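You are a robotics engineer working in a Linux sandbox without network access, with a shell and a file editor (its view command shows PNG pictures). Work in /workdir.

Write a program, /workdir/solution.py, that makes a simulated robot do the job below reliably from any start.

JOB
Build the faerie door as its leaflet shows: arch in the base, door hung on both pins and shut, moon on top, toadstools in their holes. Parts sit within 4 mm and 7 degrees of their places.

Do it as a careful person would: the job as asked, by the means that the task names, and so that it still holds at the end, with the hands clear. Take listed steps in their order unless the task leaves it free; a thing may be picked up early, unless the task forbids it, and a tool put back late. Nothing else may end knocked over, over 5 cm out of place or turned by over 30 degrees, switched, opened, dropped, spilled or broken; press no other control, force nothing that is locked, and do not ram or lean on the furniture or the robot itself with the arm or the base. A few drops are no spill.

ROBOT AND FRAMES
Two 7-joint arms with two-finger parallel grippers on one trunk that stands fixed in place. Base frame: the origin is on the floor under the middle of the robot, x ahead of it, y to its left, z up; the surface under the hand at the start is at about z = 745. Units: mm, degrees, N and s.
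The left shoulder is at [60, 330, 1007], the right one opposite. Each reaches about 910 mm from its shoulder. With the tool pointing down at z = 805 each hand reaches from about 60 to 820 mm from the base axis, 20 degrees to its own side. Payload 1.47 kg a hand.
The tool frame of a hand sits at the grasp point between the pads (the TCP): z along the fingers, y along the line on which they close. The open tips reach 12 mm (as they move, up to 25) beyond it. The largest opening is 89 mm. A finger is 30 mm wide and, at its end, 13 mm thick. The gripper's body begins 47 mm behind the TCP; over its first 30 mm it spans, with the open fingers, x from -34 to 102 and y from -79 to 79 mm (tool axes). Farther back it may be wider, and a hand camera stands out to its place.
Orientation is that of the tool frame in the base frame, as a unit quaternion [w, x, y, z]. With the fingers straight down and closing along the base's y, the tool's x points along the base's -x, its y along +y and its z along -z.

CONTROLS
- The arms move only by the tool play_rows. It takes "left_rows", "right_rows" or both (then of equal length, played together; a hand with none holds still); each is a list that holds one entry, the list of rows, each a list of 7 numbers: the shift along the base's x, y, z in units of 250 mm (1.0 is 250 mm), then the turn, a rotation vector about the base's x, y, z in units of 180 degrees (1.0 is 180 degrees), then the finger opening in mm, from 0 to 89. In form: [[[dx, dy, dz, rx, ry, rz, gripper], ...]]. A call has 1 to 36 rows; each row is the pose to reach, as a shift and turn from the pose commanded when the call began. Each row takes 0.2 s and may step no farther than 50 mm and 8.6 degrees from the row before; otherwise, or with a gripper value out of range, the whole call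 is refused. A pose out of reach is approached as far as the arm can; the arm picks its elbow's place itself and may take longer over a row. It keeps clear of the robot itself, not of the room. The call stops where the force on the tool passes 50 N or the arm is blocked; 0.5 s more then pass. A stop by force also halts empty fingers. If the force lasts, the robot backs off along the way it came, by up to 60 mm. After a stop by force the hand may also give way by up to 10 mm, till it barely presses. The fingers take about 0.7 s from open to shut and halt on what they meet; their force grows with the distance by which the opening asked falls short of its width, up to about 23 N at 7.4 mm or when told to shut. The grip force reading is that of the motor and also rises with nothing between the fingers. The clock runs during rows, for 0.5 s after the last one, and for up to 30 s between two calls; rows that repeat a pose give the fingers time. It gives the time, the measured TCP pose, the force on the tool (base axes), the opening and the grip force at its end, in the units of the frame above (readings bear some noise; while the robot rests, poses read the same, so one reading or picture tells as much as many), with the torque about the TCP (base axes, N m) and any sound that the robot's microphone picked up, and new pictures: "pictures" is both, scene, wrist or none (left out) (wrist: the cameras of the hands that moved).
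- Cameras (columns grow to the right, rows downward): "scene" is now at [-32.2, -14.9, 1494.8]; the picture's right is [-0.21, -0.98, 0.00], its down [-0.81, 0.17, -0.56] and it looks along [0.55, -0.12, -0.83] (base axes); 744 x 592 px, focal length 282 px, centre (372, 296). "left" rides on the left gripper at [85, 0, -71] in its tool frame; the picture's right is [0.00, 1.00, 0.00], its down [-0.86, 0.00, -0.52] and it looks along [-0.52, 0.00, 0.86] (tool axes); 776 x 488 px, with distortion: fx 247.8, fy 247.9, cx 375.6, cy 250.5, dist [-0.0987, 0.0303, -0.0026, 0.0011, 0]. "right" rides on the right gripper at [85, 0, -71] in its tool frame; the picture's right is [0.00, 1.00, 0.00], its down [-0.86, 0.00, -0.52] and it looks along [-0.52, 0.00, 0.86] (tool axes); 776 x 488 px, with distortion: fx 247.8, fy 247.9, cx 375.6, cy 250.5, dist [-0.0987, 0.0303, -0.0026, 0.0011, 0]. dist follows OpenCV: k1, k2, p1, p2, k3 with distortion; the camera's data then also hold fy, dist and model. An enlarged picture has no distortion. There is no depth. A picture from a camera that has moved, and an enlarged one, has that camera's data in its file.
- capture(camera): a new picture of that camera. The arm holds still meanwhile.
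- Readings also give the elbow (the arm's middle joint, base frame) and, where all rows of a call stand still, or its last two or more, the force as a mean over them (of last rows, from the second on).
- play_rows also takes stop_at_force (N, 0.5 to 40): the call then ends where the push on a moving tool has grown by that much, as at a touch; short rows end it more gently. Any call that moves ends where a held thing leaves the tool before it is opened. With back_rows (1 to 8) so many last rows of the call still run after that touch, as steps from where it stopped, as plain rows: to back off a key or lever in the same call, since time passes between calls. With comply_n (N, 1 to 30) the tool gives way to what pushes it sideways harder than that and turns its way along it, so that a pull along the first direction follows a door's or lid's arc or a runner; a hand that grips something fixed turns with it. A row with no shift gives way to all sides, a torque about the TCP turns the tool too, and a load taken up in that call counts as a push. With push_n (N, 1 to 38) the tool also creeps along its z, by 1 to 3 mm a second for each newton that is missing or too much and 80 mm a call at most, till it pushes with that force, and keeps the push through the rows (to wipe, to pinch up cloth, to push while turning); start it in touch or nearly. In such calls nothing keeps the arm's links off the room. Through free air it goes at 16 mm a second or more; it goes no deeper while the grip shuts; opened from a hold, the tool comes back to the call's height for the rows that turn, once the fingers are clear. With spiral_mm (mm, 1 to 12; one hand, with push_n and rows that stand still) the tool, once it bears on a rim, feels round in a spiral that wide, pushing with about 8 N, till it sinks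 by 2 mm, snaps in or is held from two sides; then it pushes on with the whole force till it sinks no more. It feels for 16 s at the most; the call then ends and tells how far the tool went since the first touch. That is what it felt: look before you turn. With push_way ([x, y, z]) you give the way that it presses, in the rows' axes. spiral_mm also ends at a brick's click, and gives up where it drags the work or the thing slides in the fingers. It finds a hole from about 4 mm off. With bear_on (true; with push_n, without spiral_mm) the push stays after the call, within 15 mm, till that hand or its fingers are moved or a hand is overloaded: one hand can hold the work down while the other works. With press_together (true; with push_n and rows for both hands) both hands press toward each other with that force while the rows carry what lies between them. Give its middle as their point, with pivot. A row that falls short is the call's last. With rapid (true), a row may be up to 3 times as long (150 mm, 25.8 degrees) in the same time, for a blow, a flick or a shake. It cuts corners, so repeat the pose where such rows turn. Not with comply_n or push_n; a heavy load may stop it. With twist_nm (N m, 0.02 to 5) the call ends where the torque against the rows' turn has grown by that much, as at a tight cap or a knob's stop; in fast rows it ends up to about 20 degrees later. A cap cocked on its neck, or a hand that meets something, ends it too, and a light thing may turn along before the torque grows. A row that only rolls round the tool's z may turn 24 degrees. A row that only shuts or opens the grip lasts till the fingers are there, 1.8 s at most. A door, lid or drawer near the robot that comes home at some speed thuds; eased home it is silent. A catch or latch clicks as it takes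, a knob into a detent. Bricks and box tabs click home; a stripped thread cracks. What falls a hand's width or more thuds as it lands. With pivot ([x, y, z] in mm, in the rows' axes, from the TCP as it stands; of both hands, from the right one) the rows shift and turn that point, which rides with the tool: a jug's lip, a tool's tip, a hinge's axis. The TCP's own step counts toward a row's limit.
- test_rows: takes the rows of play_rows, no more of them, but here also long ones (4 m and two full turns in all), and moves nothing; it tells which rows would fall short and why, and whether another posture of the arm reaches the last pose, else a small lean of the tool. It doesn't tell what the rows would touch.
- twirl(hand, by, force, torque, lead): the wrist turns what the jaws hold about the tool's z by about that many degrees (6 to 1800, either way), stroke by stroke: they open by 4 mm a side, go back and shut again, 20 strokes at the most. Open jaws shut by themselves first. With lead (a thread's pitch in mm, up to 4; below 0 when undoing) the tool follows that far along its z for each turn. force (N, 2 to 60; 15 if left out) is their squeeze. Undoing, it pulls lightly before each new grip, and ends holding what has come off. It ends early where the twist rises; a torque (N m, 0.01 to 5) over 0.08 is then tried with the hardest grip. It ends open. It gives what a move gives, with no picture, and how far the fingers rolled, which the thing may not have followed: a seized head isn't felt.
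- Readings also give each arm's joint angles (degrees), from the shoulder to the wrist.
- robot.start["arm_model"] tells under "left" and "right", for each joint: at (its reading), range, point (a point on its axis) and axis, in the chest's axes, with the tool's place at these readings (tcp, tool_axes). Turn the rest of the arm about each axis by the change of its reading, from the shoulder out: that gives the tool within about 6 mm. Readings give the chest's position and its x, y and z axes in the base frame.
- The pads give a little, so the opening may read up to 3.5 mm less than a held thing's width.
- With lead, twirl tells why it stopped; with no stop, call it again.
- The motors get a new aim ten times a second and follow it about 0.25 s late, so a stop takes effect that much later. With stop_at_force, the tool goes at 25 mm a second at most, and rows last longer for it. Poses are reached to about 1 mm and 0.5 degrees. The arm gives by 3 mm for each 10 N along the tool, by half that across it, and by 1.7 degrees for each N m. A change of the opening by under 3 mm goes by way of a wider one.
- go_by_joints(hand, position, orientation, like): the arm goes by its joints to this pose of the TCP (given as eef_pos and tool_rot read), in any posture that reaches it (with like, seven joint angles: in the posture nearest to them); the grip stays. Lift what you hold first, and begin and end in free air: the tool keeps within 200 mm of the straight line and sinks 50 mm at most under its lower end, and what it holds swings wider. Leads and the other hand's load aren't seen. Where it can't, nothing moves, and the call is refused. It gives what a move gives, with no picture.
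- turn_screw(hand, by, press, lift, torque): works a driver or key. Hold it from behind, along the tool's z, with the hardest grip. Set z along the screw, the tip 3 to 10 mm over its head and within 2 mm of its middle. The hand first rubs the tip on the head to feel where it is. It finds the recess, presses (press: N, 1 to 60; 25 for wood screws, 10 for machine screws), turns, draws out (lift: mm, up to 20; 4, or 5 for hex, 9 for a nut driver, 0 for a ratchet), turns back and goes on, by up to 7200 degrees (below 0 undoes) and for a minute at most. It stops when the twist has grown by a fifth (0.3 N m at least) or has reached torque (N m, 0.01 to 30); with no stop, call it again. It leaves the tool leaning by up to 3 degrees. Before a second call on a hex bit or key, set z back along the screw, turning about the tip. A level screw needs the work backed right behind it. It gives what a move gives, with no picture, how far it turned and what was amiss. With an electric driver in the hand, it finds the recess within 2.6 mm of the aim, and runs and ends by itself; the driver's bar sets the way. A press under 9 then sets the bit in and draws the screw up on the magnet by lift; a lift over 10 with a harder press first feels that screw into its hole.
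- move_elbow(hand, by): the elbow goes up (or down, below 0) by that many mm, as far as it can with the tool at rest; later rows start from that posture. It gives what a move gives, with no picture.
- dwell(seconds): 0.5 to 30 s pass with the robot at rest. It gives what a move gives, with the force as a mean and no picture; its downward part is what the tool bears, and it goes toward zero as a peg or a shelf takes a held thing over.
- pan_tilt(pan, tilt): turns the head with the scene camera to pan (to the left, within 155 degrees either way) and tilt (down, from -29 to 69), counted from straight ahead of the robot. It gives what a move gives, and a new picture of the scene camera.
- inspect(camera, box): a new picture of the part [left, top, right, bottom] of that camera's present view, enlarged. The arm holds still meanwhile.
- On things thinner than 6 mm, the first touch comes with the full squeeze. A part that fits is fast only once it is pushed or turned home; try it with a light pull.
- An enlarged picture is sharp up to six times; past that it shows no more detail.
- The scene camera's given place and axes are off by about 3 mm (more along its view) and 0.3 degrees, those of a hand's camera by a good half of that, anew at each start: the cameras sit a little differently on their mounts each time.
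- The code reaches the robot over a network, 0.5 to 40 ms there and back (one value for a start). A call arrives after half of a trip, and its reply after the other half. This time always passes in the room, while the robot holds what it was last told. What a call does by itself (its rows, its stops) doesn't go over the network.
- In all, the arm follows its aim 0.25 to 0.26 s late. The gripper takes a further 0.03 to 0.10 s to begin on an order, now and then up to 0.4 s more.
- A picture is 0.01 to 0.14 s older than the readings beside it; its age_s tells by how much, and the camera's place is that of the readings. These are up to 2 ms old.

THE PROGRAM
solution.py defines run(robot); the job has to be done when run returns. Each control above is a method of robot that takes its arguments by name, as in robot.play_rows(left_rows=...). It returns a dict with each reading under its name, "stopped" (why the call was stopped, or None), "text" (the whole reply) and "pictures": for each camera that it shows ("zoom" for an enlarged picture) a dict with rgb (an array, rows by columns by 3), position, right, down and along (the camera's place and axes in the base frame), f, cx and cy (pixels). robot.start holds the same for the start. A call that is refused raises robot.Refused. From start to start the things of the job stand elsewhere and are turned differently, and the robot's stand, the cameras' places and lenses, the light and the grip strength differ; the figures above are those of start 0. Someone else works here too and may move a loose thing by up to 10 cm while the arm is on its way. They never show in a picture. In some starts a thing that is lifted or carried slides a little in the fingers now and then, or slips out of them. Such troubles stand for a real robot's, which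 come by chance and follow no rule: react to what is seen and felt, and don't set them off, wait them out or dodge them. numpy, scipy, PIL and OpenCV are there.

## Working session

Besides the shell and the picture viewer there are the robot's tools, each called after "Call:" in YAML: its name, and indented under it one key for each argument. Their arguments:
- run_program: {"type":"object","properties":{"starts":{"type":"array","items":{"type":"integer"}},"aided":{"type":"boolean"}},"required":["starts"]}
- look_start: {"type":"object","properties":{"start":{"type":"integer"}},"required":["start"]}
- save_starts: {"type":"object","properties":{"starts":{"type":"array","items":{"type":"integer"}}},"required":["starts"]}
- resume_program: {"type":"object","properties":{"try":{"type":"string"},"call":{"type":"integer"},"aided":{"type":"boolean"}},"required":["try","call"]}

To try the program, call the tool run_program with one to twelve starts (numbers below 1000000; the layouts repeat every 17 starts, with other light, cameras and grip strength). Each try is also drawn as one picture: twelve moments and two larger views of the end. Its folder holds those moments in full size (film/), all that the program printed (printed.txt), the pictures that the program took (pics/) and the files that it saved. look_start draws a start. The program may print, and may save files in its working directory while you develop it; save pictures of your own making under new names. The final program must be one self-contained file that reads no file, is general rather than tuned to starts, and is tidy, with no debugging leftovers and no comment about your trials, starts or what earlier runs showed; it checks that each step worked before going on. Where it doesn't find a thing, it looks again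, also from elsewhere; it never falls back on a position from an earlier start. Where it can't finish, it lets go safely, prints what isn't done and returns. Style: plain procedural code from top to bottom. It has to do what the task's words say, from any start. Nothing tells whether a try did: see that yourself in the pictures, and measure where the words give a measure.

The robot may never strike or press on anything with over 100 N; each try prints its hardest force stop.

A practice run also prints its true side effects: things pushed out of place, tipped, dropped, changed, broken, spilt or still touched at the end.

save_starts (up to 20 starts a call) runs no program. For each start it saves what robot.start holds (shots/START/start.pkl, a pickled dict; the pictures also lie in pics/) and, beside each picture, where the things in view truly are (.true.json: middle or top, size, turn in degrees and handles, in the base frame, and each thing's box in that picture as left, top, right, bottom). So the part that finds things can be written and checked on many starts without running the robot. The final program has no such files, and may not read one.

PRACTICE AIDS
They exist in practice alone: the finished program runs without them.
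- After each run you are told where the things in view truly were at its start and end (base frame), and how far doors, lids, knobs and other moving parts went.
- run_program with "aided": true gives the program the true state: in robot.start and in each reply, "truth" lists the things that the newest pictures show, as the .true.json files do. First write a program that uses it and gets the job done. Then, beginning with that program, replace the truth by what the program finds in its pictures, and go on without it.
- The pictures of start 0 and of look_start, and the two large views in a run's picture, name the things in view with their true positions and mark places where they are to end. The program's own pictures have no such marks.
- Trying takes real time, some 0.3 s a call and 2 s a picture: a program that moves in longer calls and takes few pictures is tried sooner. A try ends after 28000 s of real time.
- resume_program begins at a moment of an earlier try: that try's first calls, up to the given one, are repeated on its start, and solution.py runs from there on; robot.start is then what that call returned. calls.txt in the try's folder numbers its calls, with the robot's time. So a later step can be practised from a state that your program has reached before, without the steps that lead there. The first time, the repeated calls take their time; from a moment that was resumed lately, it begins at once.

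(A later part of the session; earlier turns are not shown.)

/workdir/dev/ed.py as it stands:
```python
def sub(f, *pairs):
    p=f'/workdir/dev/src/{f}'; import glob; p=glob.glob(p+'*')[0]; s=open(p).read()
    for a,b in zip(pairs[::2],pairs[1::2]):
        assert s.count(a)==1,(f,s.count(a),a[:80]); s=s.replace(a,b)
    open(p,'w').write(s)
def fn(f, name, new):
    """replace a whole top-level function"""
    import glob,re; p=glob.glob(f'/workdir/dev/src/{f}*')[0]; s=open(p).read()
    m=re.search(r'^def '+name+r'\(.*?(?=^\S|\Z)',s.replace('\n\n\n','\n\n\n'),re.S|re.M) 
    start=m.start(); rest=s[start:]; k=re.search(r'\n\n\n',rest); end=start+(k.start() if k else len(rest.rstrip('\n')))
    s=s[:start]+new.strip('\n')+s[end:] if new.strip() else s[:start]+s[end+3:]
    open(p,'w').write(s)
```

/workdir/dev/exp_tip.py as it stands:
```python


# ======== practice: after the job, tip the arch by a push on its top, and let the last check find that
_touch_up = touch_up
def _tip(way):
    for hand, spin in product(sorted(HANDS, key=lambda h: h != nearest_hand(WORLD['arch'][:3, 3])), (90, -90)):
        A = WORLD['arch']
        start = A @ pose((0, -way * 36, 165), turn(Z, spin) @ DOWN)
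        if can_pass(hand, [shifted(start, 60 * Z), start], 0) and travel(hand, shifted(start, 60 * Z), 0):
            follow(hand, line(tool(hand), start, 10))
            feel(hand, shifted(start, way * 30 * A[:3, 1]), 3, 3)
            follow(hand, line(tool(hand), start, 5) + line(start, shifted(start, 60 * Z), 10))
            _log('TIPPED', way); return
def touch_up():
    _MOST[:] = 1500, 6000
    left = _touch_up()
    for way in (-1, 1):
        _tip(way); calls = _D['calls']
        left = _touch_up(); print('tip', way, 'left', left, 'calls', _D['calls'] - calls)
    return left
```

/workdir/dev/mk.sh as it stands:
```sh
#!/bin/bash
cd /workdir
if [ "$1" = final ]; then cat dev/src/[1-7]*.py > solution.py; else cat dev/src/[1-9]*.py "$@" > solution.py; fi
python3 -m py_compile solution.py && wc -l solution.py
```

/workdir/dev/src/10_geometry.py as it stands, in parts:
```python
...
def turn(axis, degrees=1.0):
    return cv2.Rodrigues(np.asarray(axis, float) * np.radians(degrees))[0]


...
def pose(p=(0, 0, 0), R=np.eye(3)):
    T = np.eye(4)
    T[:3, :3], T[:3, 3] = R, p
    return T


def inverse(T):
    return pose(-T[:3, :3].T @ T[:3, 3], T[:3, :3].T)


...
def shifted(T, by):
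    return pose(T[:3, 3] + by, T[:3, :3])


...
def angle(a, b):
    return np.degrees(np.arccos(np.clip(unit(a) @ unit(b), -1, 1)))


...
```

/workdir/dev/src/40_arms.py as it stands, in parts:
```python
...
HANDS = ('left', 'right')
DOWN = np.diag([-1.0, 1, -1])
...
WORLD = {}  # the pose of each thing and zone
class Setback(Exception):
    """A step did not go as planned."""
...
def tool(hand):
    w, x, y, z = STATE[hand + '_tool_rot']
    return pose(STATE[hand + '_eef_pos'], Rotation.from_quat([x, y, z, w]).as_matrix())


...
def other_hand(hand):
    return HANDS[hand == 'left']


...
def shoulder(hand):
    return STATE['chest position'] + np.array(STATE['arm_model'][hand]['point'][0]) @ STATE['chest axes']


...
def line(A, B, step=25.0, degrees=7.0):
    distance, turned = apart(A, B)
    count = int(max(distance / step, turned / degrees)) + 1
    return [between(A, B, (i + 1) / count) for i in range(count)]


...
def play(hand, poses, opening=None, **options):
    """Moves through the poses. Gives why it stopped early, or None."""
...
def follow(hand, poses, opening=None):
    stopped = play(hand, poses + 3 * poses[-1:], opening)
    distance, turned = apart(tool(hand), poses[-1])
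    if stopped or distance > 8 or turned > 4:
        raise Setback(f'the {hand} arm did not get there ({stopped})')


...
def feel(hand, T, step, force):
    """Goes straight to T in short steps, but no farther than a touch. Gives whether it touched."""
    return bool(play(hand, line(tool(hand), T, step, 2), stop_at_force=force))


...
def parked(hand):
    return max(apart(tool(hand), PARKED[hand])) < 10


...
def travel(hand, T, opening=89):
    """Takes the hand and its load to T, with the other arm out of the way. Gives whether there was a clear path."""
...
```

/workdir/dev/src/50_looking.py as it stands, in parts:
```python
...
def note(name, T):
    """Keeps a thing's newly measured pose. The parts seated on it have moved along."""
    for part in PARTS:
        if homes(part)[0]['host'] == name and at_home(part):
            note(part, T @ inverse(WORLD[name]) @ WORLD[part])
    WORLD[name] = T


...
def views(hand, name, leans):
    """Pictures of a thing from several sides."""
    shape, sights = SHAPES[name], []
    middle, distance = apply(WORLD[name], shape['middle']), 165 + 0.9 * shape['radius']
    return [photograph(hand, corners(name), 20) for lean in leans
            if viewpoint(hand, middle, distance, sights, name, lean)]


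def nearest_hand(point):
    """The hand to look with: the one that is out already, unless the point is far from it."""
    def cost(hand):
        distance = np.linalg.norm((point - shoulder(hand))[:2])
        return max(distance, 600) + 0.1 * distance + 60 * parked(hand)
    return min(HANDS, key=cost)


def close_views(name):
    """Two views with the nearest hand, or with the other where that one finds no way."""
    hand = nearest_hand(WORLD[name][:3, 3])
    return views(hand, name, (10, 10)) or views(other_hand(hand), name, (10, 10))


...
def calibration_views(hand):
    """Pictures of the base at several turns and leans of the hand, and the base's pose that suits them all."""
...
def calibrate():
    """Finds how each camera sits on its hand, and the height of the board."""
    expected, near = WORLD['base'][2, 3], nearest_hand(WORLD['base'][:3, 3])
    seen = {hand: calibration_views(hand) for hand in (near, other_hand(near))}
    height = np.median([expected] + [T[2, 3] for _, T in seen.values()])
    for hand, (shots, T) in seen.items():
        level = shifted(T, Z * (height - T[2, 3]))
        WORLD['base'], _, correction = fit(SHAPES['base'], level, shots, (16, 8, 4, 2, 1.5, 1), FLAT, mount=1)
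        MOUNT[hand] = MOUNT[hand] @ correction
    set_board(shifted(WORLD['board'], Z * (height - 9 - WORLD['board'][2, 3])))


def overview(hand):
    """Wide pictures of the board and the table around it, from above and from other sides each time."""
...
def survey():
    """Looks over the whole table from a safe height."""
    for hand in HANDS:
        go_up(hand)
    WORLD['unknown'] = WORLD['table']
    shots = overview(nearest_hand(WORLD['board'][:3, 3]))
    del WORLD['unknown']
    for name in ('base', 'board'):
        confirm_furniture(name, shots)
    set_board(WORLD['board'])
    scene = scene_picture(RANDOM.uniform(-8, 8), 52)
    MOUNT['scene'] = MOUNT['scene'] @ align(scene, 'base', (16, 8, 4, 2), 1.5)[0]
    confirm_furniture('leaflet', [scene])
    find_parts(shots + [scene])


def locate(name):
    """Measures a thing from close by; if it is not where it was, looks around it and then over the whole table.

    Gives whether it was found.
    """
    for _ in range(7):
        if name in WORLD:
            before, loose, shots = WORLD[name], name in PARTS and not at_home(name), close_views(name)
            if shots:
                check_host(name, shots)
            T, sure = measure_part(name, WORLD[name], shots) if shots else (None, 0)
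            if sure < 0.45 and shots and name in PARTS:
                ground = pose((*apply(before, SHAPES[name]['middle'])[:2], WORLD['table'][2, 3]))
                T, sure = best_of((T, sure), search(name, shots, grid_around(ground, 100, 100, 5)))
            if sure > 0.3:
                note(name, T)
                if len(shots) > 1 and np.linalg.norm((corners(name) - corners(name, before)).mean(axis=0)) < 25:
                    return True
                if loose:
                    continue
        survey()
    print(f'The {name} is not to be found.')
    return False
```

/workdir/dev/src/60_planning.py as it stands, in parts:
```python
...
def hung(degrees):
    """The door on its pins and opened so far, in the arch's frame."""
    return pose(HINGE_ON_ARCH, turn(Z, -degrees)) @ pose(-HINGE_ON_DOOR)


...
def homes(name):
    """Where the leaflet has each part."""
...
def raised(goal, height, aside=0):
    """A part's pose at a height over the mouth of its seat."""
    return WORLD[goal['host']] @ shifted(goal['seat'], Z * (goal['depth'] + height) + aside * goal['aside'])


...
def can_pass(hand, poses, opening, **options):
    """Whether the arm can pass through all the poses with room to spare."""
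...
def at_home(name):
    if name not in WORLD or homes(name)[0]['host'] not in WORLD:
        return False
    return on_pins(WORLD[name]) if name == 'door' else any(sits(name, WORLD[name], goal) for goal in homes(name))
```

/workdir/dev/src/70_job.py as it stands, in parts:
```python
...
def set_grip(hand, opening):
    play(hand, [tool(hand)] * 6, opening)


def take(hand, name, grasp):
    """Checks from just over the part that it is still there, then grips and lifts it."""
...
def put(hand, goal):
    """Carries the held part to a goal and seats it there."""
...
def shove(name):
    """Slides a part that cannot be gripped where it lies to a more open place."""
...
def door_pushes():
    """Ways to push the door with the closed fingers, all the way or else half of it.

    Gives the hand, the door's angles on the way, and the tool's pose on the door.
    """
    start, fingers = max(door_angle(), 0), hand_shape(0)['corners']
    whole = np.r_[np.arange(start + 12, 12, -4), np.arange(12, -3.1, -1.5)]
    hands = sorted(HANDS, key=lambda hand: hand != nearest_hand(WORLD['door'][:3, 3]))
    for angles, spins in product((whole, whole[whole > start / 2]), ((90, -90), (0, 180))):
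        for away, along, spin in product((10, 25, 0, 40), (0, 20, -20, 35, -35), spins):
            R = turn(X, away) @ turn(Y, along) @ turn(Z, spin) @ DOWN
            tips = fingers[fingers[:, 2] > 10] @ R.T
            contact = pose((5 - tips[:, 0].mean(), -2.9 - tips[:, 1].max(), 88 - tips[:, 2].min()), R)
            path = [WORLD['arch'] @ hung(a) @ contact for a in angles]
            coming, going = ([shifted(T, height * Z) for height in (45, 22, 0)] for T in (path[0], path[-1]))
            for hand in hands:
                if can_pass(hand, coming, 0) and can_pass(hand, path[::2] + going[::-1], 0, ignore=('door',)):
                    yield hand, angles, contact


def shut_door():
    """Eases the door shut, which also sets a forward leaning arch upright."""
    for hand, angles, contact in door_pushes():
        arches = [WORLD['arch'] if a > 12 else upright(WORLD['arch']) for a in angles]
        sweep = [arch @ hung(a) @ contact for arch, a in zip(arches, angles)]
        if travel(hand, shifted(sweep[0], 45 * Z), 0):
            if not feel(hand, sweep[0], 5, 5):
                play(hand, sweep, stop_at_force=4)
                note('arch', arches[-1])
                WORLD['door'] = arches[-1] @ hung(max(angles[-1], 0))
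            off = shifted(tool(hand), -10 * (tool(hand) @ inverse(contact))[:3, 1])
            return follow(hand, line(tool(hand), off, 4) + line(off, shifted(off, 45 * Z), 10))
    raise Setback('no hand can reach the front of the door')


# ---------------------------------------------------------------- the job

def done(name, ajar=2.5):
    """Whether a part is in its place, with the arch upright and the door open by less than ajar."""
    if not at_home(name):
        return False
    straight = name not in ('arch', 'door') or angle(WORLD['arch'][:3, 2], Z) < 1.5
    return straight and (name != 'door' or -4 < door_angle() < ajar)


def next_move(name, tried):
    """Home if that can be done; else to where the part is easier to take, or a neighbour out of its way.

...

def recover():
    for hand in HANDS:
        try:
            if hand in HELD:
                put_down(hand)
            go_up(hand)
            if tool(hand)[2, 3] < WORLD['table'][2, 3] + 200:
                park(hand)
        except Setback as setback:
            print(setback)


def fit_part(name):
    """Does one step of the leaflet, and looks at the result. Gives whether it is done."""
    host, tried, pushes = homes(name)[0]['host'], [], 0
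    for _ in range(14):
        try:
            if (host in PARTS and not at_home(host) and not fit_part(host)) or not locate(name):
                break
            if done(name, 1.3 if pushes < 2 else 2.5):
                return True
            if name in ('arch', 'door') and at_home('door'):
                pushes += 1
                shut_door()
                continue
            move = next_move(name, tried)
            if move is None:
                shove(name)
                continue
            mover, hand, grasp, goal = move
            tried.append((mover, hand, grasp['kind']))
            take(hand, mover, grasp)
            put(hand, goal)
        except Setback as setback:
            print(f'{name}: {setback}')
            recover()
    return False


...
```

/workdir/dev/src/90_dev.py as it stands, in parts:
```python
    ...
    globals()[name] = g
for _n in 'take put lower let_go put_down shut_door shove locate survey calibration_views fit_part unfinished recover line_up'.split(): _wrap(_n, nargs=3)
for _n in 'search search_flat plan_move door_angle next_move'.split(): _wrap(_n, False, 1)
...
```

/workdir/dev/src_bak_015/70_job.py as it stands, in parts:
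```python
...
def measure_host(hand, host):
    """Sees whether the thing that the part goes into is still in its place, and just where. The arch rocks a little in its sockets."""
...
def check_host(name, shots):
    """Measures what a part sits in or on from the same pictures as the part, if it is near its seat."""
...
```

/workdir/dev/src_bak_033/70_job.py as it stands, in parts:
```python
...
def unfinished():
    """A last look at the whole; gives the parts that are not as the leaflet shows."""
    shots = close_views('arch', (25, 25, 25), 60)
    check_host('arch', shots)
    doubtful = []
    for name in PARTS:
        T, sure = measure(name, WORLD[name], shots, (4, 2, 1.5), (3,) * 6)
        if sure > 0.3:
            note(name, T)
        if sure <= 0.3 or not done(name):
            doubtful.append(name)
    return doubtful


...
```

```bash
cd /workdir; for s in 11; do echo == $s; awk '/TIPPED/{n++} n>=1' runs/038_start$s/log.txt | grep -vE 'door_angle|measure base|locate' | sed -E 's/^[ 0-9]+s +//; s/measure //; s/ q \[[^]]*\]//' | cut -c1-190 | head -64; done
```

```text
== 11
TIPPED -1
unfinished 
play r 7 <527.1,-111.4,1083.0 yaw136.0 z(-0.000,0.004,-1.00)> e [ 0.1 -1.1 -1.2] 0.0 F [ 0.1 -0.2 -0.5] w 0.0   
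arch [#134,#135,#136] <502.9,-84.4,766.0 yaw-133.9 z(-0.060,-0.006,1.00)> sure 0.32 moved [2.9 3.4] ERR[ 0.5 -3.5 -1.4] tilt3.5/6 yaw0.1
door [#134,#135,#136] <491.8,-75.9,784.1 yaw-134.6 z(-0.005,-0.005,1.00)> sure 0.18 moved [4.1 1.5] ERR[ 3.6 -3.   0.7] tilt0.4/6 yaw1.4
moon [#134,#135,#136] <504.9,-85.9,921.0 yaw49.8 z(-0.008,-0.006,1.00)> sure 0.02 moved [2.4 3. ] ERR[ 13.8 -11.    1. ] tilt0.6/6 yaw-176.2
red [#134,#135,#136] <413.2,-95.7,766.4 yaw-154.1 z(0.005,-0.010,1.00)> sure 0.73 moved [0.1 0.1] ERR[ 0.4 -0.1 -0.6] tilt0.6/0 yaw69.9
purple [#134,#135,#136] <510.8,8.4,767.1 yaw-13.9 z(0.009,-0.008,1.00)> sure 0.63 moved [0.1 0.2] ERR[0.  0.1 0.1] tilt0.7/0 yaw136.1
unfinished -> [arch,door,moon]
fit_part arch 
play r 12 <527.1,-129.7,1008.8 yaw-60.0 z(-0.129,0.224,-0.97)> e [ 1.1 -1.4  0.7] 0.2 F [ 0.   0.1 -0.1] w 88.9   
play r 29 <545.7,-62.2,1008.8 yaw30.0 z(-0.224,-0.129,-0.97)> e [-1.3 -0.  -0.8] 0.5 F [ 0.2 -0.6 -0.5] w 88.9   
arch [#137,#138] <503.6,-86.7,768.2 yaw-133.8 z(-0.072,0.067,1.00)> sure 0.82 moved [0.7 5.7] ERR[0.3 0.1 0.2] tilt5.6/6 yaw0.2
arch [#137,#138] <503.6,-86.7,768.2 yaw46.1 z(-0.072,0.067,1.00)> sure 0.66 moved [0.7 5.7] ERR[ 9.3 -8.6  1.4] tilt5.7/6 yaw-179.9
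shut_door 
play r 39 <470.9,-55.5,945.2 yaw124.2 z(0.097,-0.144,-0.98)> e [-0.2  0.7  0.1] 0.2 F [ 0.9 -0.4 -0.1] w 0.0   
play r 10 <470.9,-55.5,900.2 yaw124.2 z(0.097,-0.144,-0.98)> e [-0.5 -0.4 17.6] 0.2 F [-0.5 -0.4  1. ] w 0.0 5 ose now lies on the row's line, as far along as the tool got 
play r 11 <464.8,-47.6,962.8 yaw124.1 z(0.098,-0.147,-0.98)> e [ 0.6 -0.2 -1.5] 0.0 F [ 0.6 -0.1  0.4] w 0.0   
play r 33 <540.9,-56.7,1008.7 yaw30.0 z(-0.224,-0.129,-0.97)> e [ 0.2  0.9 -0. ] 0.3 F [-0.1 -0.2  0. ] w 88.5   
play r 29 <522.3,-124.3,1008.7 yaw-60.0 z(-0.129,0.224,-0.97)> e [0.3 0.5 0.5] 0.3 F [ 0.6 -0.1 -0.1] w 88.5   
arch [#139,#140] <503.4,-86.9,768.4 yaw-134.0 z(-0.071,0.068,1.00)> sure 0.83 moved [0.1 0.2] ERR[0.2 0.  0.4] tilt5.6/6 yaw0.0
arch [#139,#140] <503.4,-86.9,768.4 yaw46.0 z(-0.071,0.069,1.00)> sure 0.68 moved [0.1 0.2] ERR[ 9.2 -8.7  1.6] tilt5.7/6 yaw-180.0
shut_door 
play r 42 <470.8,-55.6,945.3 yaw124.0 z(0.097,-0.144,-0.98)> e [-0.6 -0.2  0.2] 0.2 F [ 0.2  0.6 -0.4] w 0.0   
play r 10 <470.8,-55.6,900.3 yaw124.0 z(0.097,-0.144,-0.98)> e [-0.8  0.  17.7] 0.2 F [0.4 0.1 1.8] w 0.0 5 ose now lies on the row's line, as far along as the tool got 
play r 11 <464.4,-47.3,963.0 yaw124.2 z(0.097,-0.144,-0.98)> e [0.4 0.1 0.7] 0.0 F [ 0.4 -0.6 -0.8] w 0.0   
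play r 33 <540.8,-56.8,1008.9 yaw30.0 z(-0.224,-0.129,-0.97)> e [ 0.2  0.6 -0.4] 0.2 F [0.2 0.5 0.5] w 89.1   
play r 29 <522.2,-124.4,1008.9 yaw-60.0 z(-0.129,0.224,-0.97)> e [-0.9 -0.2  0.3] 0.2 F [-0.4 -0.8 -0.4] w 89.1   
arch [#141,#142] <503.3,-86.7,768.2 yaw-133.9 z(-0.071,0.068,1.00)> sure 0.84 moved [0.1 0.1] ERR[-0.   0.2  0.2] tilt5.6/6 yaw0.1
arch [#141,#142] <503.3,-86.7,768.2 yaw46.1 z(-0.071,0.068,1.00)> sure 0.68 moved [0.1 0.1] ERR[ 9.  -8.5  1.4] tilt5.7/6 yaw-179.9
shut_door 
play r 42 <470.6,-55.4,945.2 yaw124.1 z(0.097,-0.144,-0.98)> e [-0.3 -0.4  0.2] 0.2 F [ 0.8 -0.4  0.7] w 0.0   
play r 10 <470.6,-55.4,900.2 yaw124.1 z(0.097,-0.144,-0.98)> e [ 1.2  0.5 17.9] 0.3 F [-0.3  0.2  1.1] w 0.0 5 ose now lies on the row's line, as far along as the tool got 
play r 11 <466.2,-46.6,963.1 yaw124.0 z(0.097,-0.140,-0.99)> e [-0.5 -0.9 -0.2] 0.1 F [-0.3  0.3 -0.7] w 0.0   
play r 33 <540.6,-56.6,1008.7 yaw30.0 z(-0.224,-0.129,-0.97)> e [ 0.2 -0.2  0.5] 0.1 F [ 0.2  1.  -0.1] w 89.1   
play r 29 <522.0,-124.2,1008.7 yaw-60.0 z(-0.129,0.224,-0.97)> e [0.6 1.  0.7] 0.5 F [-0.5  0.   0.1] w 89.1   
arch [#143,#144] <503.2,-86.7,768.2 yaw-134.0 z(-0.071,0.069,1.00)> sure 0.83 moved [0.1 0.1] ERR[-0.1  0.2  0.2] tilt5.7/6 yaw-0.0
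arch [#143,#144] <503.2,-86.7,768.2 yaw46.0 z(-0.071,0.069,1.00)> sure 0.68 moved [0.1 0.1] ERR[ 8.9 -8.5  1.4] tilt5.7/6 yaw180.0
shut_door 
play r 42 <470.6,-55.5,945.2 yaw124.0 z(0.097,-0.144,-0.98)> e [0.4 1.  0.1] 0.3 F [-0.4 -0.2 -0.9] w 0.0   
play r 10 <470.6,-55.5,900.2 yaw124.0 z(0.097,-0.144,-0.98)> e [-0.1  0.1 18.1] 0.3 F [-0.4  0.   0.2] w 0.0 5 ose now lies on the row's line, as far along as the tool got 
play r 11 <464.9,-47.1,963.3 yaw124.1 z(0.101,-0.146,-0.98)> e [0.2 0.1 0.1] 0.4 F [-0.4 -0.7  0.8] w 0.0   
play r 32 <540.5,-56.6,1008.7 yaw30.0 z(-0.224,-0.129,-0.97)> e [-0.4  0.6  0.2] 0.5 F [-0.5  0.5  0.9] w 88.8   
play r 29 <521.9,-124.2,1008.7 yaw-60.0 z(-0.129,0.224,-0.97)> e [ 1.5 -0.4 -0.7] 0.4 F [0.9 0.1 0. ] w 88.8   
arch [#145,#146] <503.5,-86.6,768.2 yaw-134.0 z(-0.072,0.068,1.00)> sure 0.84 moved [0.1 0.1] ERR[0.2 0.3 0.2] tilt5.7/6 yaw-0.0
arch [#145,#146] <503.5,-86.6,768.2 yaw46.0 z(-0.072,0.069,1.00)> sure 0.69 moved [0.1 0.1] ERR[ 9.2 -8.4  1.4] tilt5.7/6 yaw180.0
shut_door 
play r 42 <470.9,-55.4,945.1 yaw124.0 z(0.097,-0.144,-0.98)> e [ 1.  -1.2 -0.7] 0.3 F [-0.1  0.4  0.2] w 0.0   
play r 9 <470.9,-55.4,900.1 yaw124.0 z(0.097,-0.144,-0.98)> e [ 0.4  0.5 18.3] 0.3 F [-0.4 -0.2  0.6] w 0.0 5 ose now lies on the row's line, as far along as the tool got 
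play r 11 <465.7,-46.6,963.4 yaw124.2 z(0.102,-0.144,-0.98)> e [-1.7 -0.9  0. ] 0.0 F [0.6 0.1 0.7] w 0.0   
play r 37 <540.8,-56.5,1008.7 yaw30.0 z(-0.224,-0.129,-0.97)> e [0.2 0.1 0.1] 0.2 F [ 1.3 -0.2  0.2] w 88.7   
play r 29 <522.2,-124.1,1008.7 yaw-60.0 z(-0.129,0.224,-0.97)> e [-0.1  0.1 -0.1] 0.3 F [0.1 0.5 0.3] w 88.7   
arch [#147,#148] <503.2,-86.5,768.2 yaw-133.8 z(-0.071,0.068,1.00)> sure 0.84 moved [0.1 0.1] ERR[-0.1  0.3  0.2] tilt5.6/6 yaw0.2
arch [#147,#148] <503.2,-86.5,768.2 yaw46.2 z(-0.070,0.068,1.00)> sure 0.69 moved [0.1 0.1] ERR[ 9.  -8.4  1.4] tilt5.6/6 yaw-179.8
shut_door 
play r 42 <470.5,-55.3,945.2 yaw124.2 z(0.097,-0.144,-0.98)> e [-0.4  0.9  1.5] 0.3 F [0.  0.7 0.4] w 0.0   
play r 10 <470.5,-55.3,900.2 yaw124.2 z(0.097,-0.144,-0.98)> e [-0.5  0.7 18. ] 0.4 F [ 0.4 -0.5  1.3] w 0.0 5 ose now lies on the row's line, as far along as the tool got 
play r 11 <464.4,-46.3,963.2 yaw124.0 z(0.096,-0.150,-0.98)> e [ 0.4 -1.1  0. ] 0.1 F [-0.5  0.  -0.3] w 0.0   
play r 32 <540.6,-56.5,1008.7 yaw30.0 z(-0.224,-0.129,-0.97)> e [ 0.5 -0.3  0.1] 0.3 F [-0.4  0.2  0.2] w 89.0   
play r 29 <521.9,-124.0,1008.7 yaw-60.0 z(-0.129,0.224,-0.97)> e [-0.5  0.5 -0.3] 0.2 F [0.  0.  1.1] w 89.0   
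arch [#149,#150] <503.3,-87.0,768.2 yaw-134.0 z(-0.072,0.069,0.99)> sure 0.84 moved [0.1 0.1] ERR[-0.1 -0.   0.1] tilt5.7/6 yaw0.0
arch [#149,#150] <503.3,-87.0,768.2 yaw46.0 z(-0.072,0.070,0.99)> sure 0.69 moved [0.1 0.1] ERR[ 8.9 -8.7  1.4] tilt5.7/6 yaw-180.0
shut_door 
play r 42 <470.6,-55.8,945.1 yaw124.0 z(0.097,-0.144,-0.98)> e [-0.  -0.  -0.3] 0.3 F [ 0.3 -0.8  0.1] w 0.0   
```

```bash
cd /workdir; for s in 7; do echo == $s; awk '/TIPPED/{n++} n>=2' runs/038_start$s/log.txt | grep -E 'measure arch|shut_door|!!' | sed -E 's/^[ 0-9]+s +//; s/measure //; s/ q \[[^]]*\]//' | cut -c1-190 | awk 'NR<8 || NR%4==0' | head -22; done; for s in 0 13; do echo == $s;  awk '/TIPPED/{n++} n>=2' runs/038_start$s/log.txt | grep -E 'measure arch|!!' | sed -E 's/^[ 0-9]+s +//; s/measure //; s/ q \[[^]]*\]//' | cut -c1-190 | awk 'NR<3 || NR%6==0' | head -8; done
```

```text
== 7
arch [#125,#126,#127] <583.1,-78.2,768.3 yaw91.5 z(-0.090,-0.002,1.00)> sure 0.71 moved [1.2 5.2] ERR[-1.  -0.1  0.5] tilt5.2/5 yaw0.5
arch [#128,#129] <583.7,-78.4,768.6 yaw91.2 z(-0.093,0.004,1.00)> sure 0.84 moved [0.5 0.4] ERR[-0.6  0.   0.8] tilt5.4/5 yaw0.2
arch [#128,#129] <583.7,-78.5,768.6 yaw-88.7 z(-0.093,0.004,1.00)> sure 0.68 moved [0.5 0.4] ERR[-13.1  -0.3  -0.3] tilt5.3/5 yaw-179.7
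shut_door 
arch [#130,#131] <582.9,-78.0,768.0 yaw91.3 z(-0.086,-0.002,1.00)> sure 0.75 moved [0.6 4.9] ERR[-0.8  0.   0.3] tilt4.9/5 yaw0.3
arch [#130,#131] <582.8,-78.0,768.0 yaw-88.7 z(-0.085,-0.002,1.00)> sure 0.61 moved [0.6 4.9] ERR[-13.4  -0.3  -0.8] tilt4.9/5 yaw-179.7
shut_door 
arch [#132,#133] <583.0,-77.9,768.0 yaw91.4 z(-0.085,-0.002,1.00)> sure 0.75 moved [0.  4.9] ERR[-0.6  0.1  0.2] tilt4.9/5 yaw0.4
arch [#134,#135] <576.6,-74.9,760.3 yaw-91.1 z(0.040,-0.045,1.00)> sure 0.20 moved [10.5  4.1] ERR[-9.4 -0.4 -7.6] tilt3.4/5 yaw177.9
shut_door 
arch [#140,#141] <583.8,-78.3,767.9 yaw91.5 z(-0.087,0.000,1.00)> sure 0.73 moved [0.5 5. ] ERR[-0.  -0.1  0.2] tilt5.0/5 yaw0.5
arch [#142,#143] <577.3,-75.6,760.2 yaw-91.4 z(0.039,-0.038,1.00)> sure 0.22 moved [10.   4.2] ERR[-8.9 -0.6 -7.7] tilt3.1/5 yaw177.6
shut_door 
arch [#148,#149] <578.7,-76.2,760.1 yaw89.3 z(0.030,-0.031,1.00)> sure 0.27 moved [9.5 3.3] ERR[ 4.5 -0.8 -8.1] tilt2.5/5 yaw-1.7
arch [#150,#151] <581.4,-77.3,770.4 yaw-88.8 z(-0.038,-0.037,1.00)> sure 0.21 moved [3.6 3. ] ERR[-11.   -2.4   2. ] tilt3.0/5 yaw-179.8
shut_door 
arch [#156,#157] <583.5,-77.9,768.0 yaw91.4 z(-0.087,-0.001,1.00)> sure 0.75 moved [4.7 5. ] ERR[-0.3  0.2  0.3] tilt5.0/5 yaw0.4
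arch [#158,#159] <581.8,-76.4,771.6 yaw-88.4 z(-0.040,-0.055,1.00)> sure 0.22 moved [4.4 3.9] ERR[-10.7  -3.1   3.2] tilt3.9/5 yaw-179.4
arch [#162,#163,#164,#165] <583.4,-77.8,768.2 yaw-88.4 z(-0.091,-0.002,1.00)> sure 0.58 moved [1.9 1.3] ERR[-13.3  -0.1  -0.7] tilt5.2/5 yaw-179.4
arch [#174,#175] <583.5,-78.5,768.0 yaw91.3 z(-0.087,-0.006,1.00)> sure 0.82 moved [0.4 0.3] ERR[-0.2 -0.8  0.3] tilt5.0/5 yaw0.3
arch [#178,#179] <582.9,-78.1,767.7 yaw91.4 z(0.004,0.001,1.00)> sure 0.88 moved [0.4 0.2] ERR[-0.5  0.1  0.7] tilt0.2/0 yaw0.4
== 0
arch [#116,#117,#118] <454.7,-314.3,767.4 yaw-11.7 z(-0.001,-0.002,1.00)> sure 0.79 moved [1.1 0.1] ERR[0.4 0.3 0.4] tilt0.1/0 yaw0.3
== 13
arch [#170,#171,#172] <468.5,-193.0,767.6 yaw161.1 z(0.033,0.040,1.00)> sure 0.21 moved [5.2 2.9] ERR[ 2.3  4.2 -0.8] tilt3.0/5 yaw0.1
arch [#173,#174] <471.1,-187.4,767.5 yaw161.5 z(-0.024,-0.083,1.00)> sure 0.74 moved [1.2 5. ] ERR[ 0.1 -0.2 -0.2] tilt5.0/5 yaw0.5
arch [#177,#178] <470.0,-188.4,772.8 yaw161.4 z(0.015,-0.060,1.00)> sure 0.27 moved [5.4 3.6] ERR[2.2 0.7 5. ] tilt3.6/5 yaw0.4
arch [#183,#184] <470.6,-188.2,776.2 yaw161.2 z(-0.003,-0.070,1.00)> sure 0.30 moved [10.1  4. ] ERR[1.4 0.1 8.4] tilt4.0/5 yaw0.2
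arch [#189,#190] <470.4,-188.3,772.5 yaw161.4 z(0.004,-0.064,1.00)> sure 0.28 moved [5.  3.7] ERR[1.8 0.5 4.7] tilt3.7/5 yaw0.4
arch [#197,#198] <470.2,-188.1,772.5 yaw-18.3 z(0.015,-0.056,1.00)> sure 0.22 moved [4.9 3.3] ERR[ -1.6 -10.6   4. ] tilt3.3/5 yaw-179.3
arch [#203,#204] <469.8,-188.2,772.5 yaw-18.3 z(0.018,-0.054,1.00)> sure 0.22 moved [5.3 3.3] ERR[ -1.8 -10.6   4. ] tilt3.3/5 yaw-179.3
arch [#213,#214] <470.8,-188.8,767.5 yaw160.9 z(0.002,-0.000,1.00)> sure 0.18 moved [1.6 0.3] ERR[ 2.1  5.1 -0.5] tilt0.1/5 yaw-0.1
```

```bash
cd /workdir; grep -n -A5 '^def upright' dev/src/10_geometry.py; cat > /tmp/e4.py <<'E'
exec(open('/workdir/dev/ed.py').read())
fn('70','shut_door','''def shut_door():
    """Eases the door shut."""
    for hand, angles, contact in door_pushes():
        sweep = [WORLD['arch'] @ hung(a) @ contact for a in angles]
        if travel(hand, shifted(sweep[0], 45 * Z), 0):
            if not feel(hand, sweep[0], 5, 5):
                play(hand, sweep, stop_at_force=4)
                WORLD['door'] = WORLD['arch'] @ hung(max(angles[-1], 0))
            off = shifted(tool(hand), -10 * (tool(hand) @ inverse(contact))[:3, 1])
            return follow(hand, line(tool(hand), off, 4) + line(off, shifted(off, 45 * Z), 10))
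    raise Setback('no hand can reach the front of the door')


def straighten():
    """The arch can tip in its sockets. Closing the fingers round where its bow should be sets it upright again."""
    arch = raised(homes('arch')[0], -homes('arch')[0]['depth'])
    for lean, spin, hand in product((0, -20, 20, -40, 40), (0, 180), hands_near(arch[:3, 3])):
        at = arch @ pose((0, 0, 94), turn(Y, lean)) @ pose((0, 0, 69), turn(Z, spin) @ DOWN)
        clear = at @ pose((0, 0, -70))
        if can_pass(hand, line(clear, at), 72) and travel(hand, clear, 72):
            if not feel(hand, at, 5, 4):
                for opening in (50, 42, 34, 26, 18, 50):
                    set_grip(hand, opening)
                note('arch', arch)
            return follow(hand, line(tool(hand), clear, 8))
    raise Setback('no hand can reach the top of the arch')
''')
sub('70',"""    hands = sorted(HANDS, key=lambda hand: hand != nearest_hand(WORLD['door'][:3, 3]))
""","","            for hand in hands:\n                if can_pass(hand, coming","            for hand in hands_near(WORLD['door'][:3, 3]):\n                if can_pass(hand, coming")
sub('70',"""            if name in ('arch', 'door') and at_home('door'):
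                pushes += 1
                shut_door()
                continue
            move = next_move(name, tried)
            if move is None:
                shove(name)
                continue
            mover, hand, grasp, goal = move
            tried.append((mover, hand, grasp['kind']))
            take(hand, mover, grasp)
            put(hand, goal)
""","""            if name in ('arch', 'door') and at_home('arch') and abs(angle(WORLD['arch'][:3, 1], Z) - 90) > 1.2:
                straighten()
            elif name in ('arch', 'door') and at_home('door'):
                pushes += 1
                shut_door()
            else:
                move_part(name, tried)
""")
sub('70',"def recover():",'''def move_part(name, tried):
    move = next_move(name, tried)
    if move is None:
        return shove(name)
    mover, hand, grasp, goal = move
    tried.append((mover, hand, grasp['kind']))
    take(hand, mover, grasp)
    put(hand, goal)


def recover():''')
fn('50','nearest_hand','''def hands_near(point):
    """Both hands, the handier first: the one that is out already, unless the point is far from it."""
    def cost(hand):
        distance = np.linalg.norm((point - shoulder(hand))[:2])
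        return max(distance, 600) + 0.1 * distance + 60 * parked(hand)
    return sorted(HANDS, key=cost)
''')
fn('50','close_views','''def close_views(name):
    """Two views with the nearer hand, or with the other where that one finds no way."""
    near, far = hands_near(WORLD[name][:3, 3])
    return views(near, name, (10, 10)) or views(far, name, (10, 10))
''')
sub('50',"""    expected, near = WORLD['base'][2, 3], nearest_hand(WORLD['base'][:3, 3])
    seen = {hand: calibration_views(hand) for hand in (near, other_hand(near))}
""","""    expected = WORLD['base'][2, 3]
    seen = {hand: calibration_views(hand) for hand in hands_near(WORLD['base'][:3, 3])}
""","overview(nearest_hand(WORLD['board'][:3, 3]))","overview(hands_near(WORLD['board'][:3, 3])[0])",
"""            if shots:
                check_host(name, shots)
""","""            if shots:
                check_host(name, shots)
                if name == 'arch' and not loose:
                    measure_host(name, shots)
""")
sub('90',"let_go put_down shut_door","let_go put_down straighten shut_door")
E
python3 /tmp/e4.py; sed -i "s/sorted(HANDS, key=lambda h: h != nearest_hand(WORLD\['arch'\]\[:3, 3\]))/hands_near(WORLD['arch'][:3, 3])/" dev/exp_tip.py; grep -n 'nearest_hand\|upright(' dev/src/*.py dev/exp_tip.py; awk 'length>120' dev/src/[1-7]*.py; dev/mk.sh dev/exp_tip.py;  sed -n '/^def fit_part/,/^def prepare/p' dev/src/70_job.py
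```

```text
47:def upright(T):
48-    return pose(T[:3, 3], turn(Z, np.degrees(np.arctan2(T[1, 0], T[0, 0]))))
49-
50-
51-def between(A, B, share):
52-    spin = turn(turn_vector(B[:3, :3] @ A[:3, :3].T), share)
dev/src/10_geometry.py:47:def upright(T):
dev/src/50_looking.py:176:    for guess in [WORLD[host]] + [upright(WORLD[host]) @ pose(R=turn(X, lean)) for lean in leans]:
2107 solution.py
def fit_part(name):
    """Does one step of the leaflet, and looks at the result. Gives whether it is done."""
    host, tried, pushes = homes(name)[0]['host'], [], 0
    for _ in range(14):
        try:
            if (host in PARTS and not at_home(host) and not fit_part(host)) or not locate(name):
                break
            if done(name, 1.3 if pushes < 2 else 2.5):
                return True
            if name in ('arch', 'door') and at_home('arch') and abs(angle(WORLD['arch'][:3, 1], Z) - 90) > 1.2:
                straighten()
            elif name in ('arch', 'door') and at_home('door'):
                pushes += 1
                shut_door()
            else:
                move_part(name, tried)
        except Setback as setback:
            print(f'{name}: {setback}')
            recover()
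    return False


def prepare():
```

Call:
run_program:
  starts: [0,7,11,13,9,6]
  aided: true

```text
start 0: the program ran to its end; ended at 729 s after 290 calls; force stops 0; side effects: none; picture: runs/039_start0/film.png
truly, at the start (base frame, mm): mossy base middle [449.0, -344.0, 768.0], turned -12.0 degrees; stone arch middle [502.0, -11.0, 835.0], turned -98.0 degrees; teal faerie door middle [396.0, 12.0, 810.0], turned -98.0 degrees; gold moon topper middle [492.0, -106.0, 772.0], turned -176.0 degrees; red toadstool middle [359.0, -208.0, 792.0], turned 141.0 degrees; purple toadstool middle [344.0, -21.0, 783.0], turned -62.0 degrees; faerie door project board middle [420.0, -131.0, 755.0], turned -98.0 degrees; door leaflet middle [715.0, 87.0, 878.0], turned -90.0 degrees; purple t-shirt middle [431.0, -588.0, 783.0]; laundry tray middle [427.0, -580.0, 772.0], turned -90.0 degrees
truly, at the end (base frame, mm): mossy base middle [449.0, -344.0, 768.0], turned -12.0 degrees; stone arch middle [454.0, -322.0, 848.0], turned -11.0 degrees; teal faerie door middle [411.0, -361.0, 840.0], turned -82.0 degrees; gold moon topper middle [492.0, -106.0, 772.0], turned -176.0 degrees; red toadstool middle [359.0, -208.0, 792.0], turned 141.0 degrees; purple toadstool middle [344.0, -21.0, 783.0], turned -62.0 degrees; folded green t-shirt middle [407.0, 355.0, 776.0], turned -89.0 degrees; folded green t-shirt middle [417.0, 359.0, 755.0], turned -91.0 degrees; half moon middle [372.0, 553.0, 751.0], turned -65.0 degrees
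Not done: door, moon, red, purple
calls 290 pics 78 clock 729.1 real 503

start 7: the program ran to its end; ended at 789 s after 358 calls; force stops 0; side effects: none; picture: runs/039_start7/film.png
truly, at the start (base frame, mm): mossy base middle [614.0, -78.0, 768.0], turned 91.0 degrees; stone arch middle [581.0, 140.0, 835.0], turned -90.0 degrees; teal faerie door middle [472.0, 148.0, 810.0], turned -90.0 degrees; gold moon topper middle [346.0, 111.0, 763.0], turned -75.0 degrees; red toadstool middle [479.0, 57.0, 792.0], turned 70.0 degrees; purple toadstool middle [378.0, -123.0, 783.0], turned -103.0 degrees; faerie door project board middle [517.0, 10.0, 755.0], turned -90.0 degrees; folded green t-shirt middle [507.0, 455.0, 776.0], turned -89.0 degrees; folded green t-shirt middle [517.0, 459.0, 755.0], turned -91.0 degrees
truly, at the end (base frame, mm): mossy base middle [614.0, -78.0, 768.0], turned 91.0 degrees; stone arch middle [590.0, -78.0, 848.0], turned 91.0 degrees; teal faerie door middle [600.0, -86.0, 842.0], turned 91.0 degrees; gold moon topper middle [583.0, -79.0, 938.0], turned -89.0 degrees; red toadstool middle [640.0, -10.0, 805.0], turned 71.0 degrees; purple toadstool middle [645.0, -151.0, 796.0], turned -108.0 degrees; folded green t-shirt middle [507.0, 455.0, 776.0], turned -89.0 degrees; folded green t-shirt middle [517.0, 459.0, 755.0], turned -91.0 degrees; purple t-shirt middle [531.0, -488.0, 783.0]
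tip -1 left [] calls 43
tip 1 left [] calls 39
The faerie door is built.
calls 358 pics 135 clock 788.9 real 637

start 11: the program ran to its end; ended at 921 s after 406 calls; force stops 0; side effects: none; picture: runs/039_start11/film.png
truly, at the start (base frame, mm): mossy base middle [480.0, -65.0, 768.0], turned -134.0 degrees; stone arch middle [484.0, 213.0, 835.0], turned -92.0 degrees; teal faerie door middle [376.0, 225.0, 810.0], turned -92.0 degrees; gold moon topper middle [307.0, 163.0, 772.0], turned -128.0 degrees; red toadstool middle [322.0, -233.0, 783.0], turned 139.0 degrees; purple toadstool middle [408.0, 138.0, 783.0], turned 166.0 degrees; purple t-shirt middle [431.0, -438.0, 783.0]; faerie door project board middle [416.0, 85.0, 755.0], turned -92.0 degrees; laundry tray middle [427.0, -430.0, 772.0], turned -90.0 degrees
truly, at the end (base frame, mm): mossy base middle [480.0, -65.0, 768.0], turned -134.0 degrees; stone arch middle [498.0, -82.0, 848.0], turned -134.0 degrees; teal faerie door middle [495.0, -69.0, 842.0], turned -134.0 degrees; gold moon topper middle [503.0, -87.0, 938.0], turned -134.0 degrees; red toadstool middle [413.0, -96.0, 805.0], turned 132.0 degrees; purple toadstool middle [510.0, 7.0, 796.0], turned 166.0 degrees; purple t-shirt middle [431.0, -438.0, 783.0]; folded green t-shirt middle [407.0, 505.0, 776.0], turned -89.0 degrees; laundry tray middle [427.0, -430.0, 772.0], turned -90.0 degrees; folded green t-shirt middle [417.0, 510.0, 755.0], turned -91.0 degrees
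arch: the arch left the fingers
tip -1 left [] calls 81
tip 1 left [] calls 34
The faerie door is built.
calls 406 pics 151 clock 920.6 real 722

start 13: the program ran to its end; ended at 753 s after 346 calls; force stops 0; side effects: none; picture: runs/039_start13/film.png
truly, at the start (base frame, mm): mossy base middle [481.0, -158.0, 768.0], turned 161.0 degrees; stone arch middle [513.0, 103.0, 835.0], turned -94.0 degrees; teal faerie door middle [405.0, 119.0, 810.0], turned -94.0 degrees; gold moon topper middle [620.0, 96.0, 763.0], turned -90.0 degrees; red toadstool middle [305.0, -9.0, 792.0], turned -121.0 degrees; purple toadstool middle [365.0, -344.0, 774.0], turned -115.0 degrees; faerie door project board middle [440.0, -22.0, 755.0], turned -94.0 degrees; door leaflet middle [770.0, 159.0, 878.0], turned -97.0 degrees; folded green t-shirt middle [457.0, 405.0, 776.0], turned -89.0 degrees; folded green t-shirt middle [467.0, 410.0, 755.0], turned -91.0 degrees; purple t-shirt middle [481.0, -538.0, 783.0]; laundry tray middle [477.0, -530.0, 772.0], turned -90.0 degrees
truly, at the end (base frame, mm): mossy base middle [481.0, -158.0, 768.0], turned 161.0 degrees; stone arch middle [472.0, -181.0, 848.0], turned 161.0 degrees; teal faerie door middle [483.0, -173.0, 842.0], turned 162.0 degrees; gold moon topper middle [470.0, -186.0, 938.0], turned -19.0 degrees; red toadstool middle [425.0, -110.0, 805.0], turned -120.0 degrees; purple toadstool middle [561.0, -155.0, 796.0], turned -117.0 degrees; folded green t-shirt middle [457.0, 405.0, 776.0], turned -89.0 degrees; folded green t-shirt middle [467.0, 410.0, 755.0], turned -91.0 degrees
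tip -1 left [] calls 45
tip 1 left [] calls 5
The faerie door is built.
calls 346 pics 129 clock 753.3 real 595

start 9: the program ran to its end; ended at 788 s after 346 calls; force stops 0; side effects: none; picture: runs/039_start9/film.png
truly, at the start (base frame, mm): mossy base middle [633.0, -77.0, 768.0], turned -22.0 degrees; stone arch middle [582.0, 199.0, 835.0], turned -90.0 degrees; teal faerie door middle [473.0, 207.0, 810.0], turned -90.0 degrees; gold moon topper middle [343.0, 49.0, 763.0], turned 48.0 degrees; red toadstool middle [444.0, 106.0, 792.0], turned 72.0 degrees; purple toadstool middle [353.0, -148.0, 774.0], turned -32.0 degrees; faerie door project board middle [519.0, 69.0, 755.0], turned -90.0 degrees; purple t-shirt middle [531.0, -438.0, 783.0]; laundry tray middle [527.0, -430.0, 772.0], turned -90.0 degrees; folded green t-shirt middle [507.0, 506.0, 776.0], turned -89.0 degrees; folded green t-shirt middle [517.0, 510.0, 755.0], turned -91.0 degrees; door leaflet middle [807.0, 267.0, 878.0], turned -96.0 degrees
truly, at the end (base frame, mm): mossy base middle [633.0, -77.0, 768.0], turned -22.0 degrees; stone arch middle [642.0, -54.0, 848.0], turned -22.0 degrees; teal faerie door middle [631.0, -60.0, 842.0], turned -21.0 degrees; gold moon topper middle [644.0, -47.0, 938.0], turned -22.0 degrees; red toadstool middle [687.0, -126.0, 805.0], turned 75.0 degrees; purple toadstool middle [554.0, -77.0, 796.0], turned -32.0 degrees; folded green t-shirt middle [507.0, 506.0, 776.0], turned -89.0 degrees; purple t-shirt middle [531.0, -438.0, 783.0]; folded green t-shirt middle [517.0, 510.0, 755.0], turned -91.0 degrees
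tip -1 left [] calls 52
tip 1 left [] calls 33
The faerie door is built.
calls 346 pics 130 clock 788.2 real 600

start 6: the program ran to its end; ended at 1018 s after 440 calls; force stops 0; side effects: none; picture: runs/039_start6/film.png
truly, at the start (base frame, mm): mossy base middle [626.0, -206.0, 768.0], turned -68.0 degrees; stone arch middle [580.0, 40.0, 835.0], turned -90.0 degrees; teal faerie door middle [472.0, 48.0, 810.0], turned -90.0 degrees; gold moon topper middle [341.0, -272.0, 760.0], turned -156.0 degrees; red toadstool middle [379.0, -313.0, 766.0], turned -175.0 degrees; purple toadstool middle [338.0, -204.0, 774.0], turned 13.0 degrees; faerie door project board middle [517.0, -90.0, 755.0], turned -90.0 degrees; folded green t-shirt middle [507.0, 356.0, 776.0], turned -89.0 degrees
truly, at the end (base frame, mm): mossy base middle [626.0, -206.0, 768.0], turned -68.0 degrees; stone arch middle [649.0, -197.0, 848.0], turned -68.0 degrees; teal faerie door middle [636.0, -194.0, 842.0], turned -67.0 degrees; gold moon topper middle [655.0, -195.0, 938.0], turned -68.0 degrees; red toadstool middle [627.0, -280.0, 805.0], turned 167.0 degrees; purple toadstool middle [571.0, -149.0, 796.0], turned 66.0 degrees; folded green t-shirt middle [507.0, 356.0, 776.0], turned -89.0 degrees; folded green t-shirt middle [517.0, 360.0, 755.0], turned -91.0 degrees; sign letter a middle [387.0, 547.0, 751.0], turned -70.0 degrees
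tip -1 left [] calls 66
tip 1 left [] calls 34
The faerie door is built.
calls 440 pics 157 clock 1017.8 real 766
```

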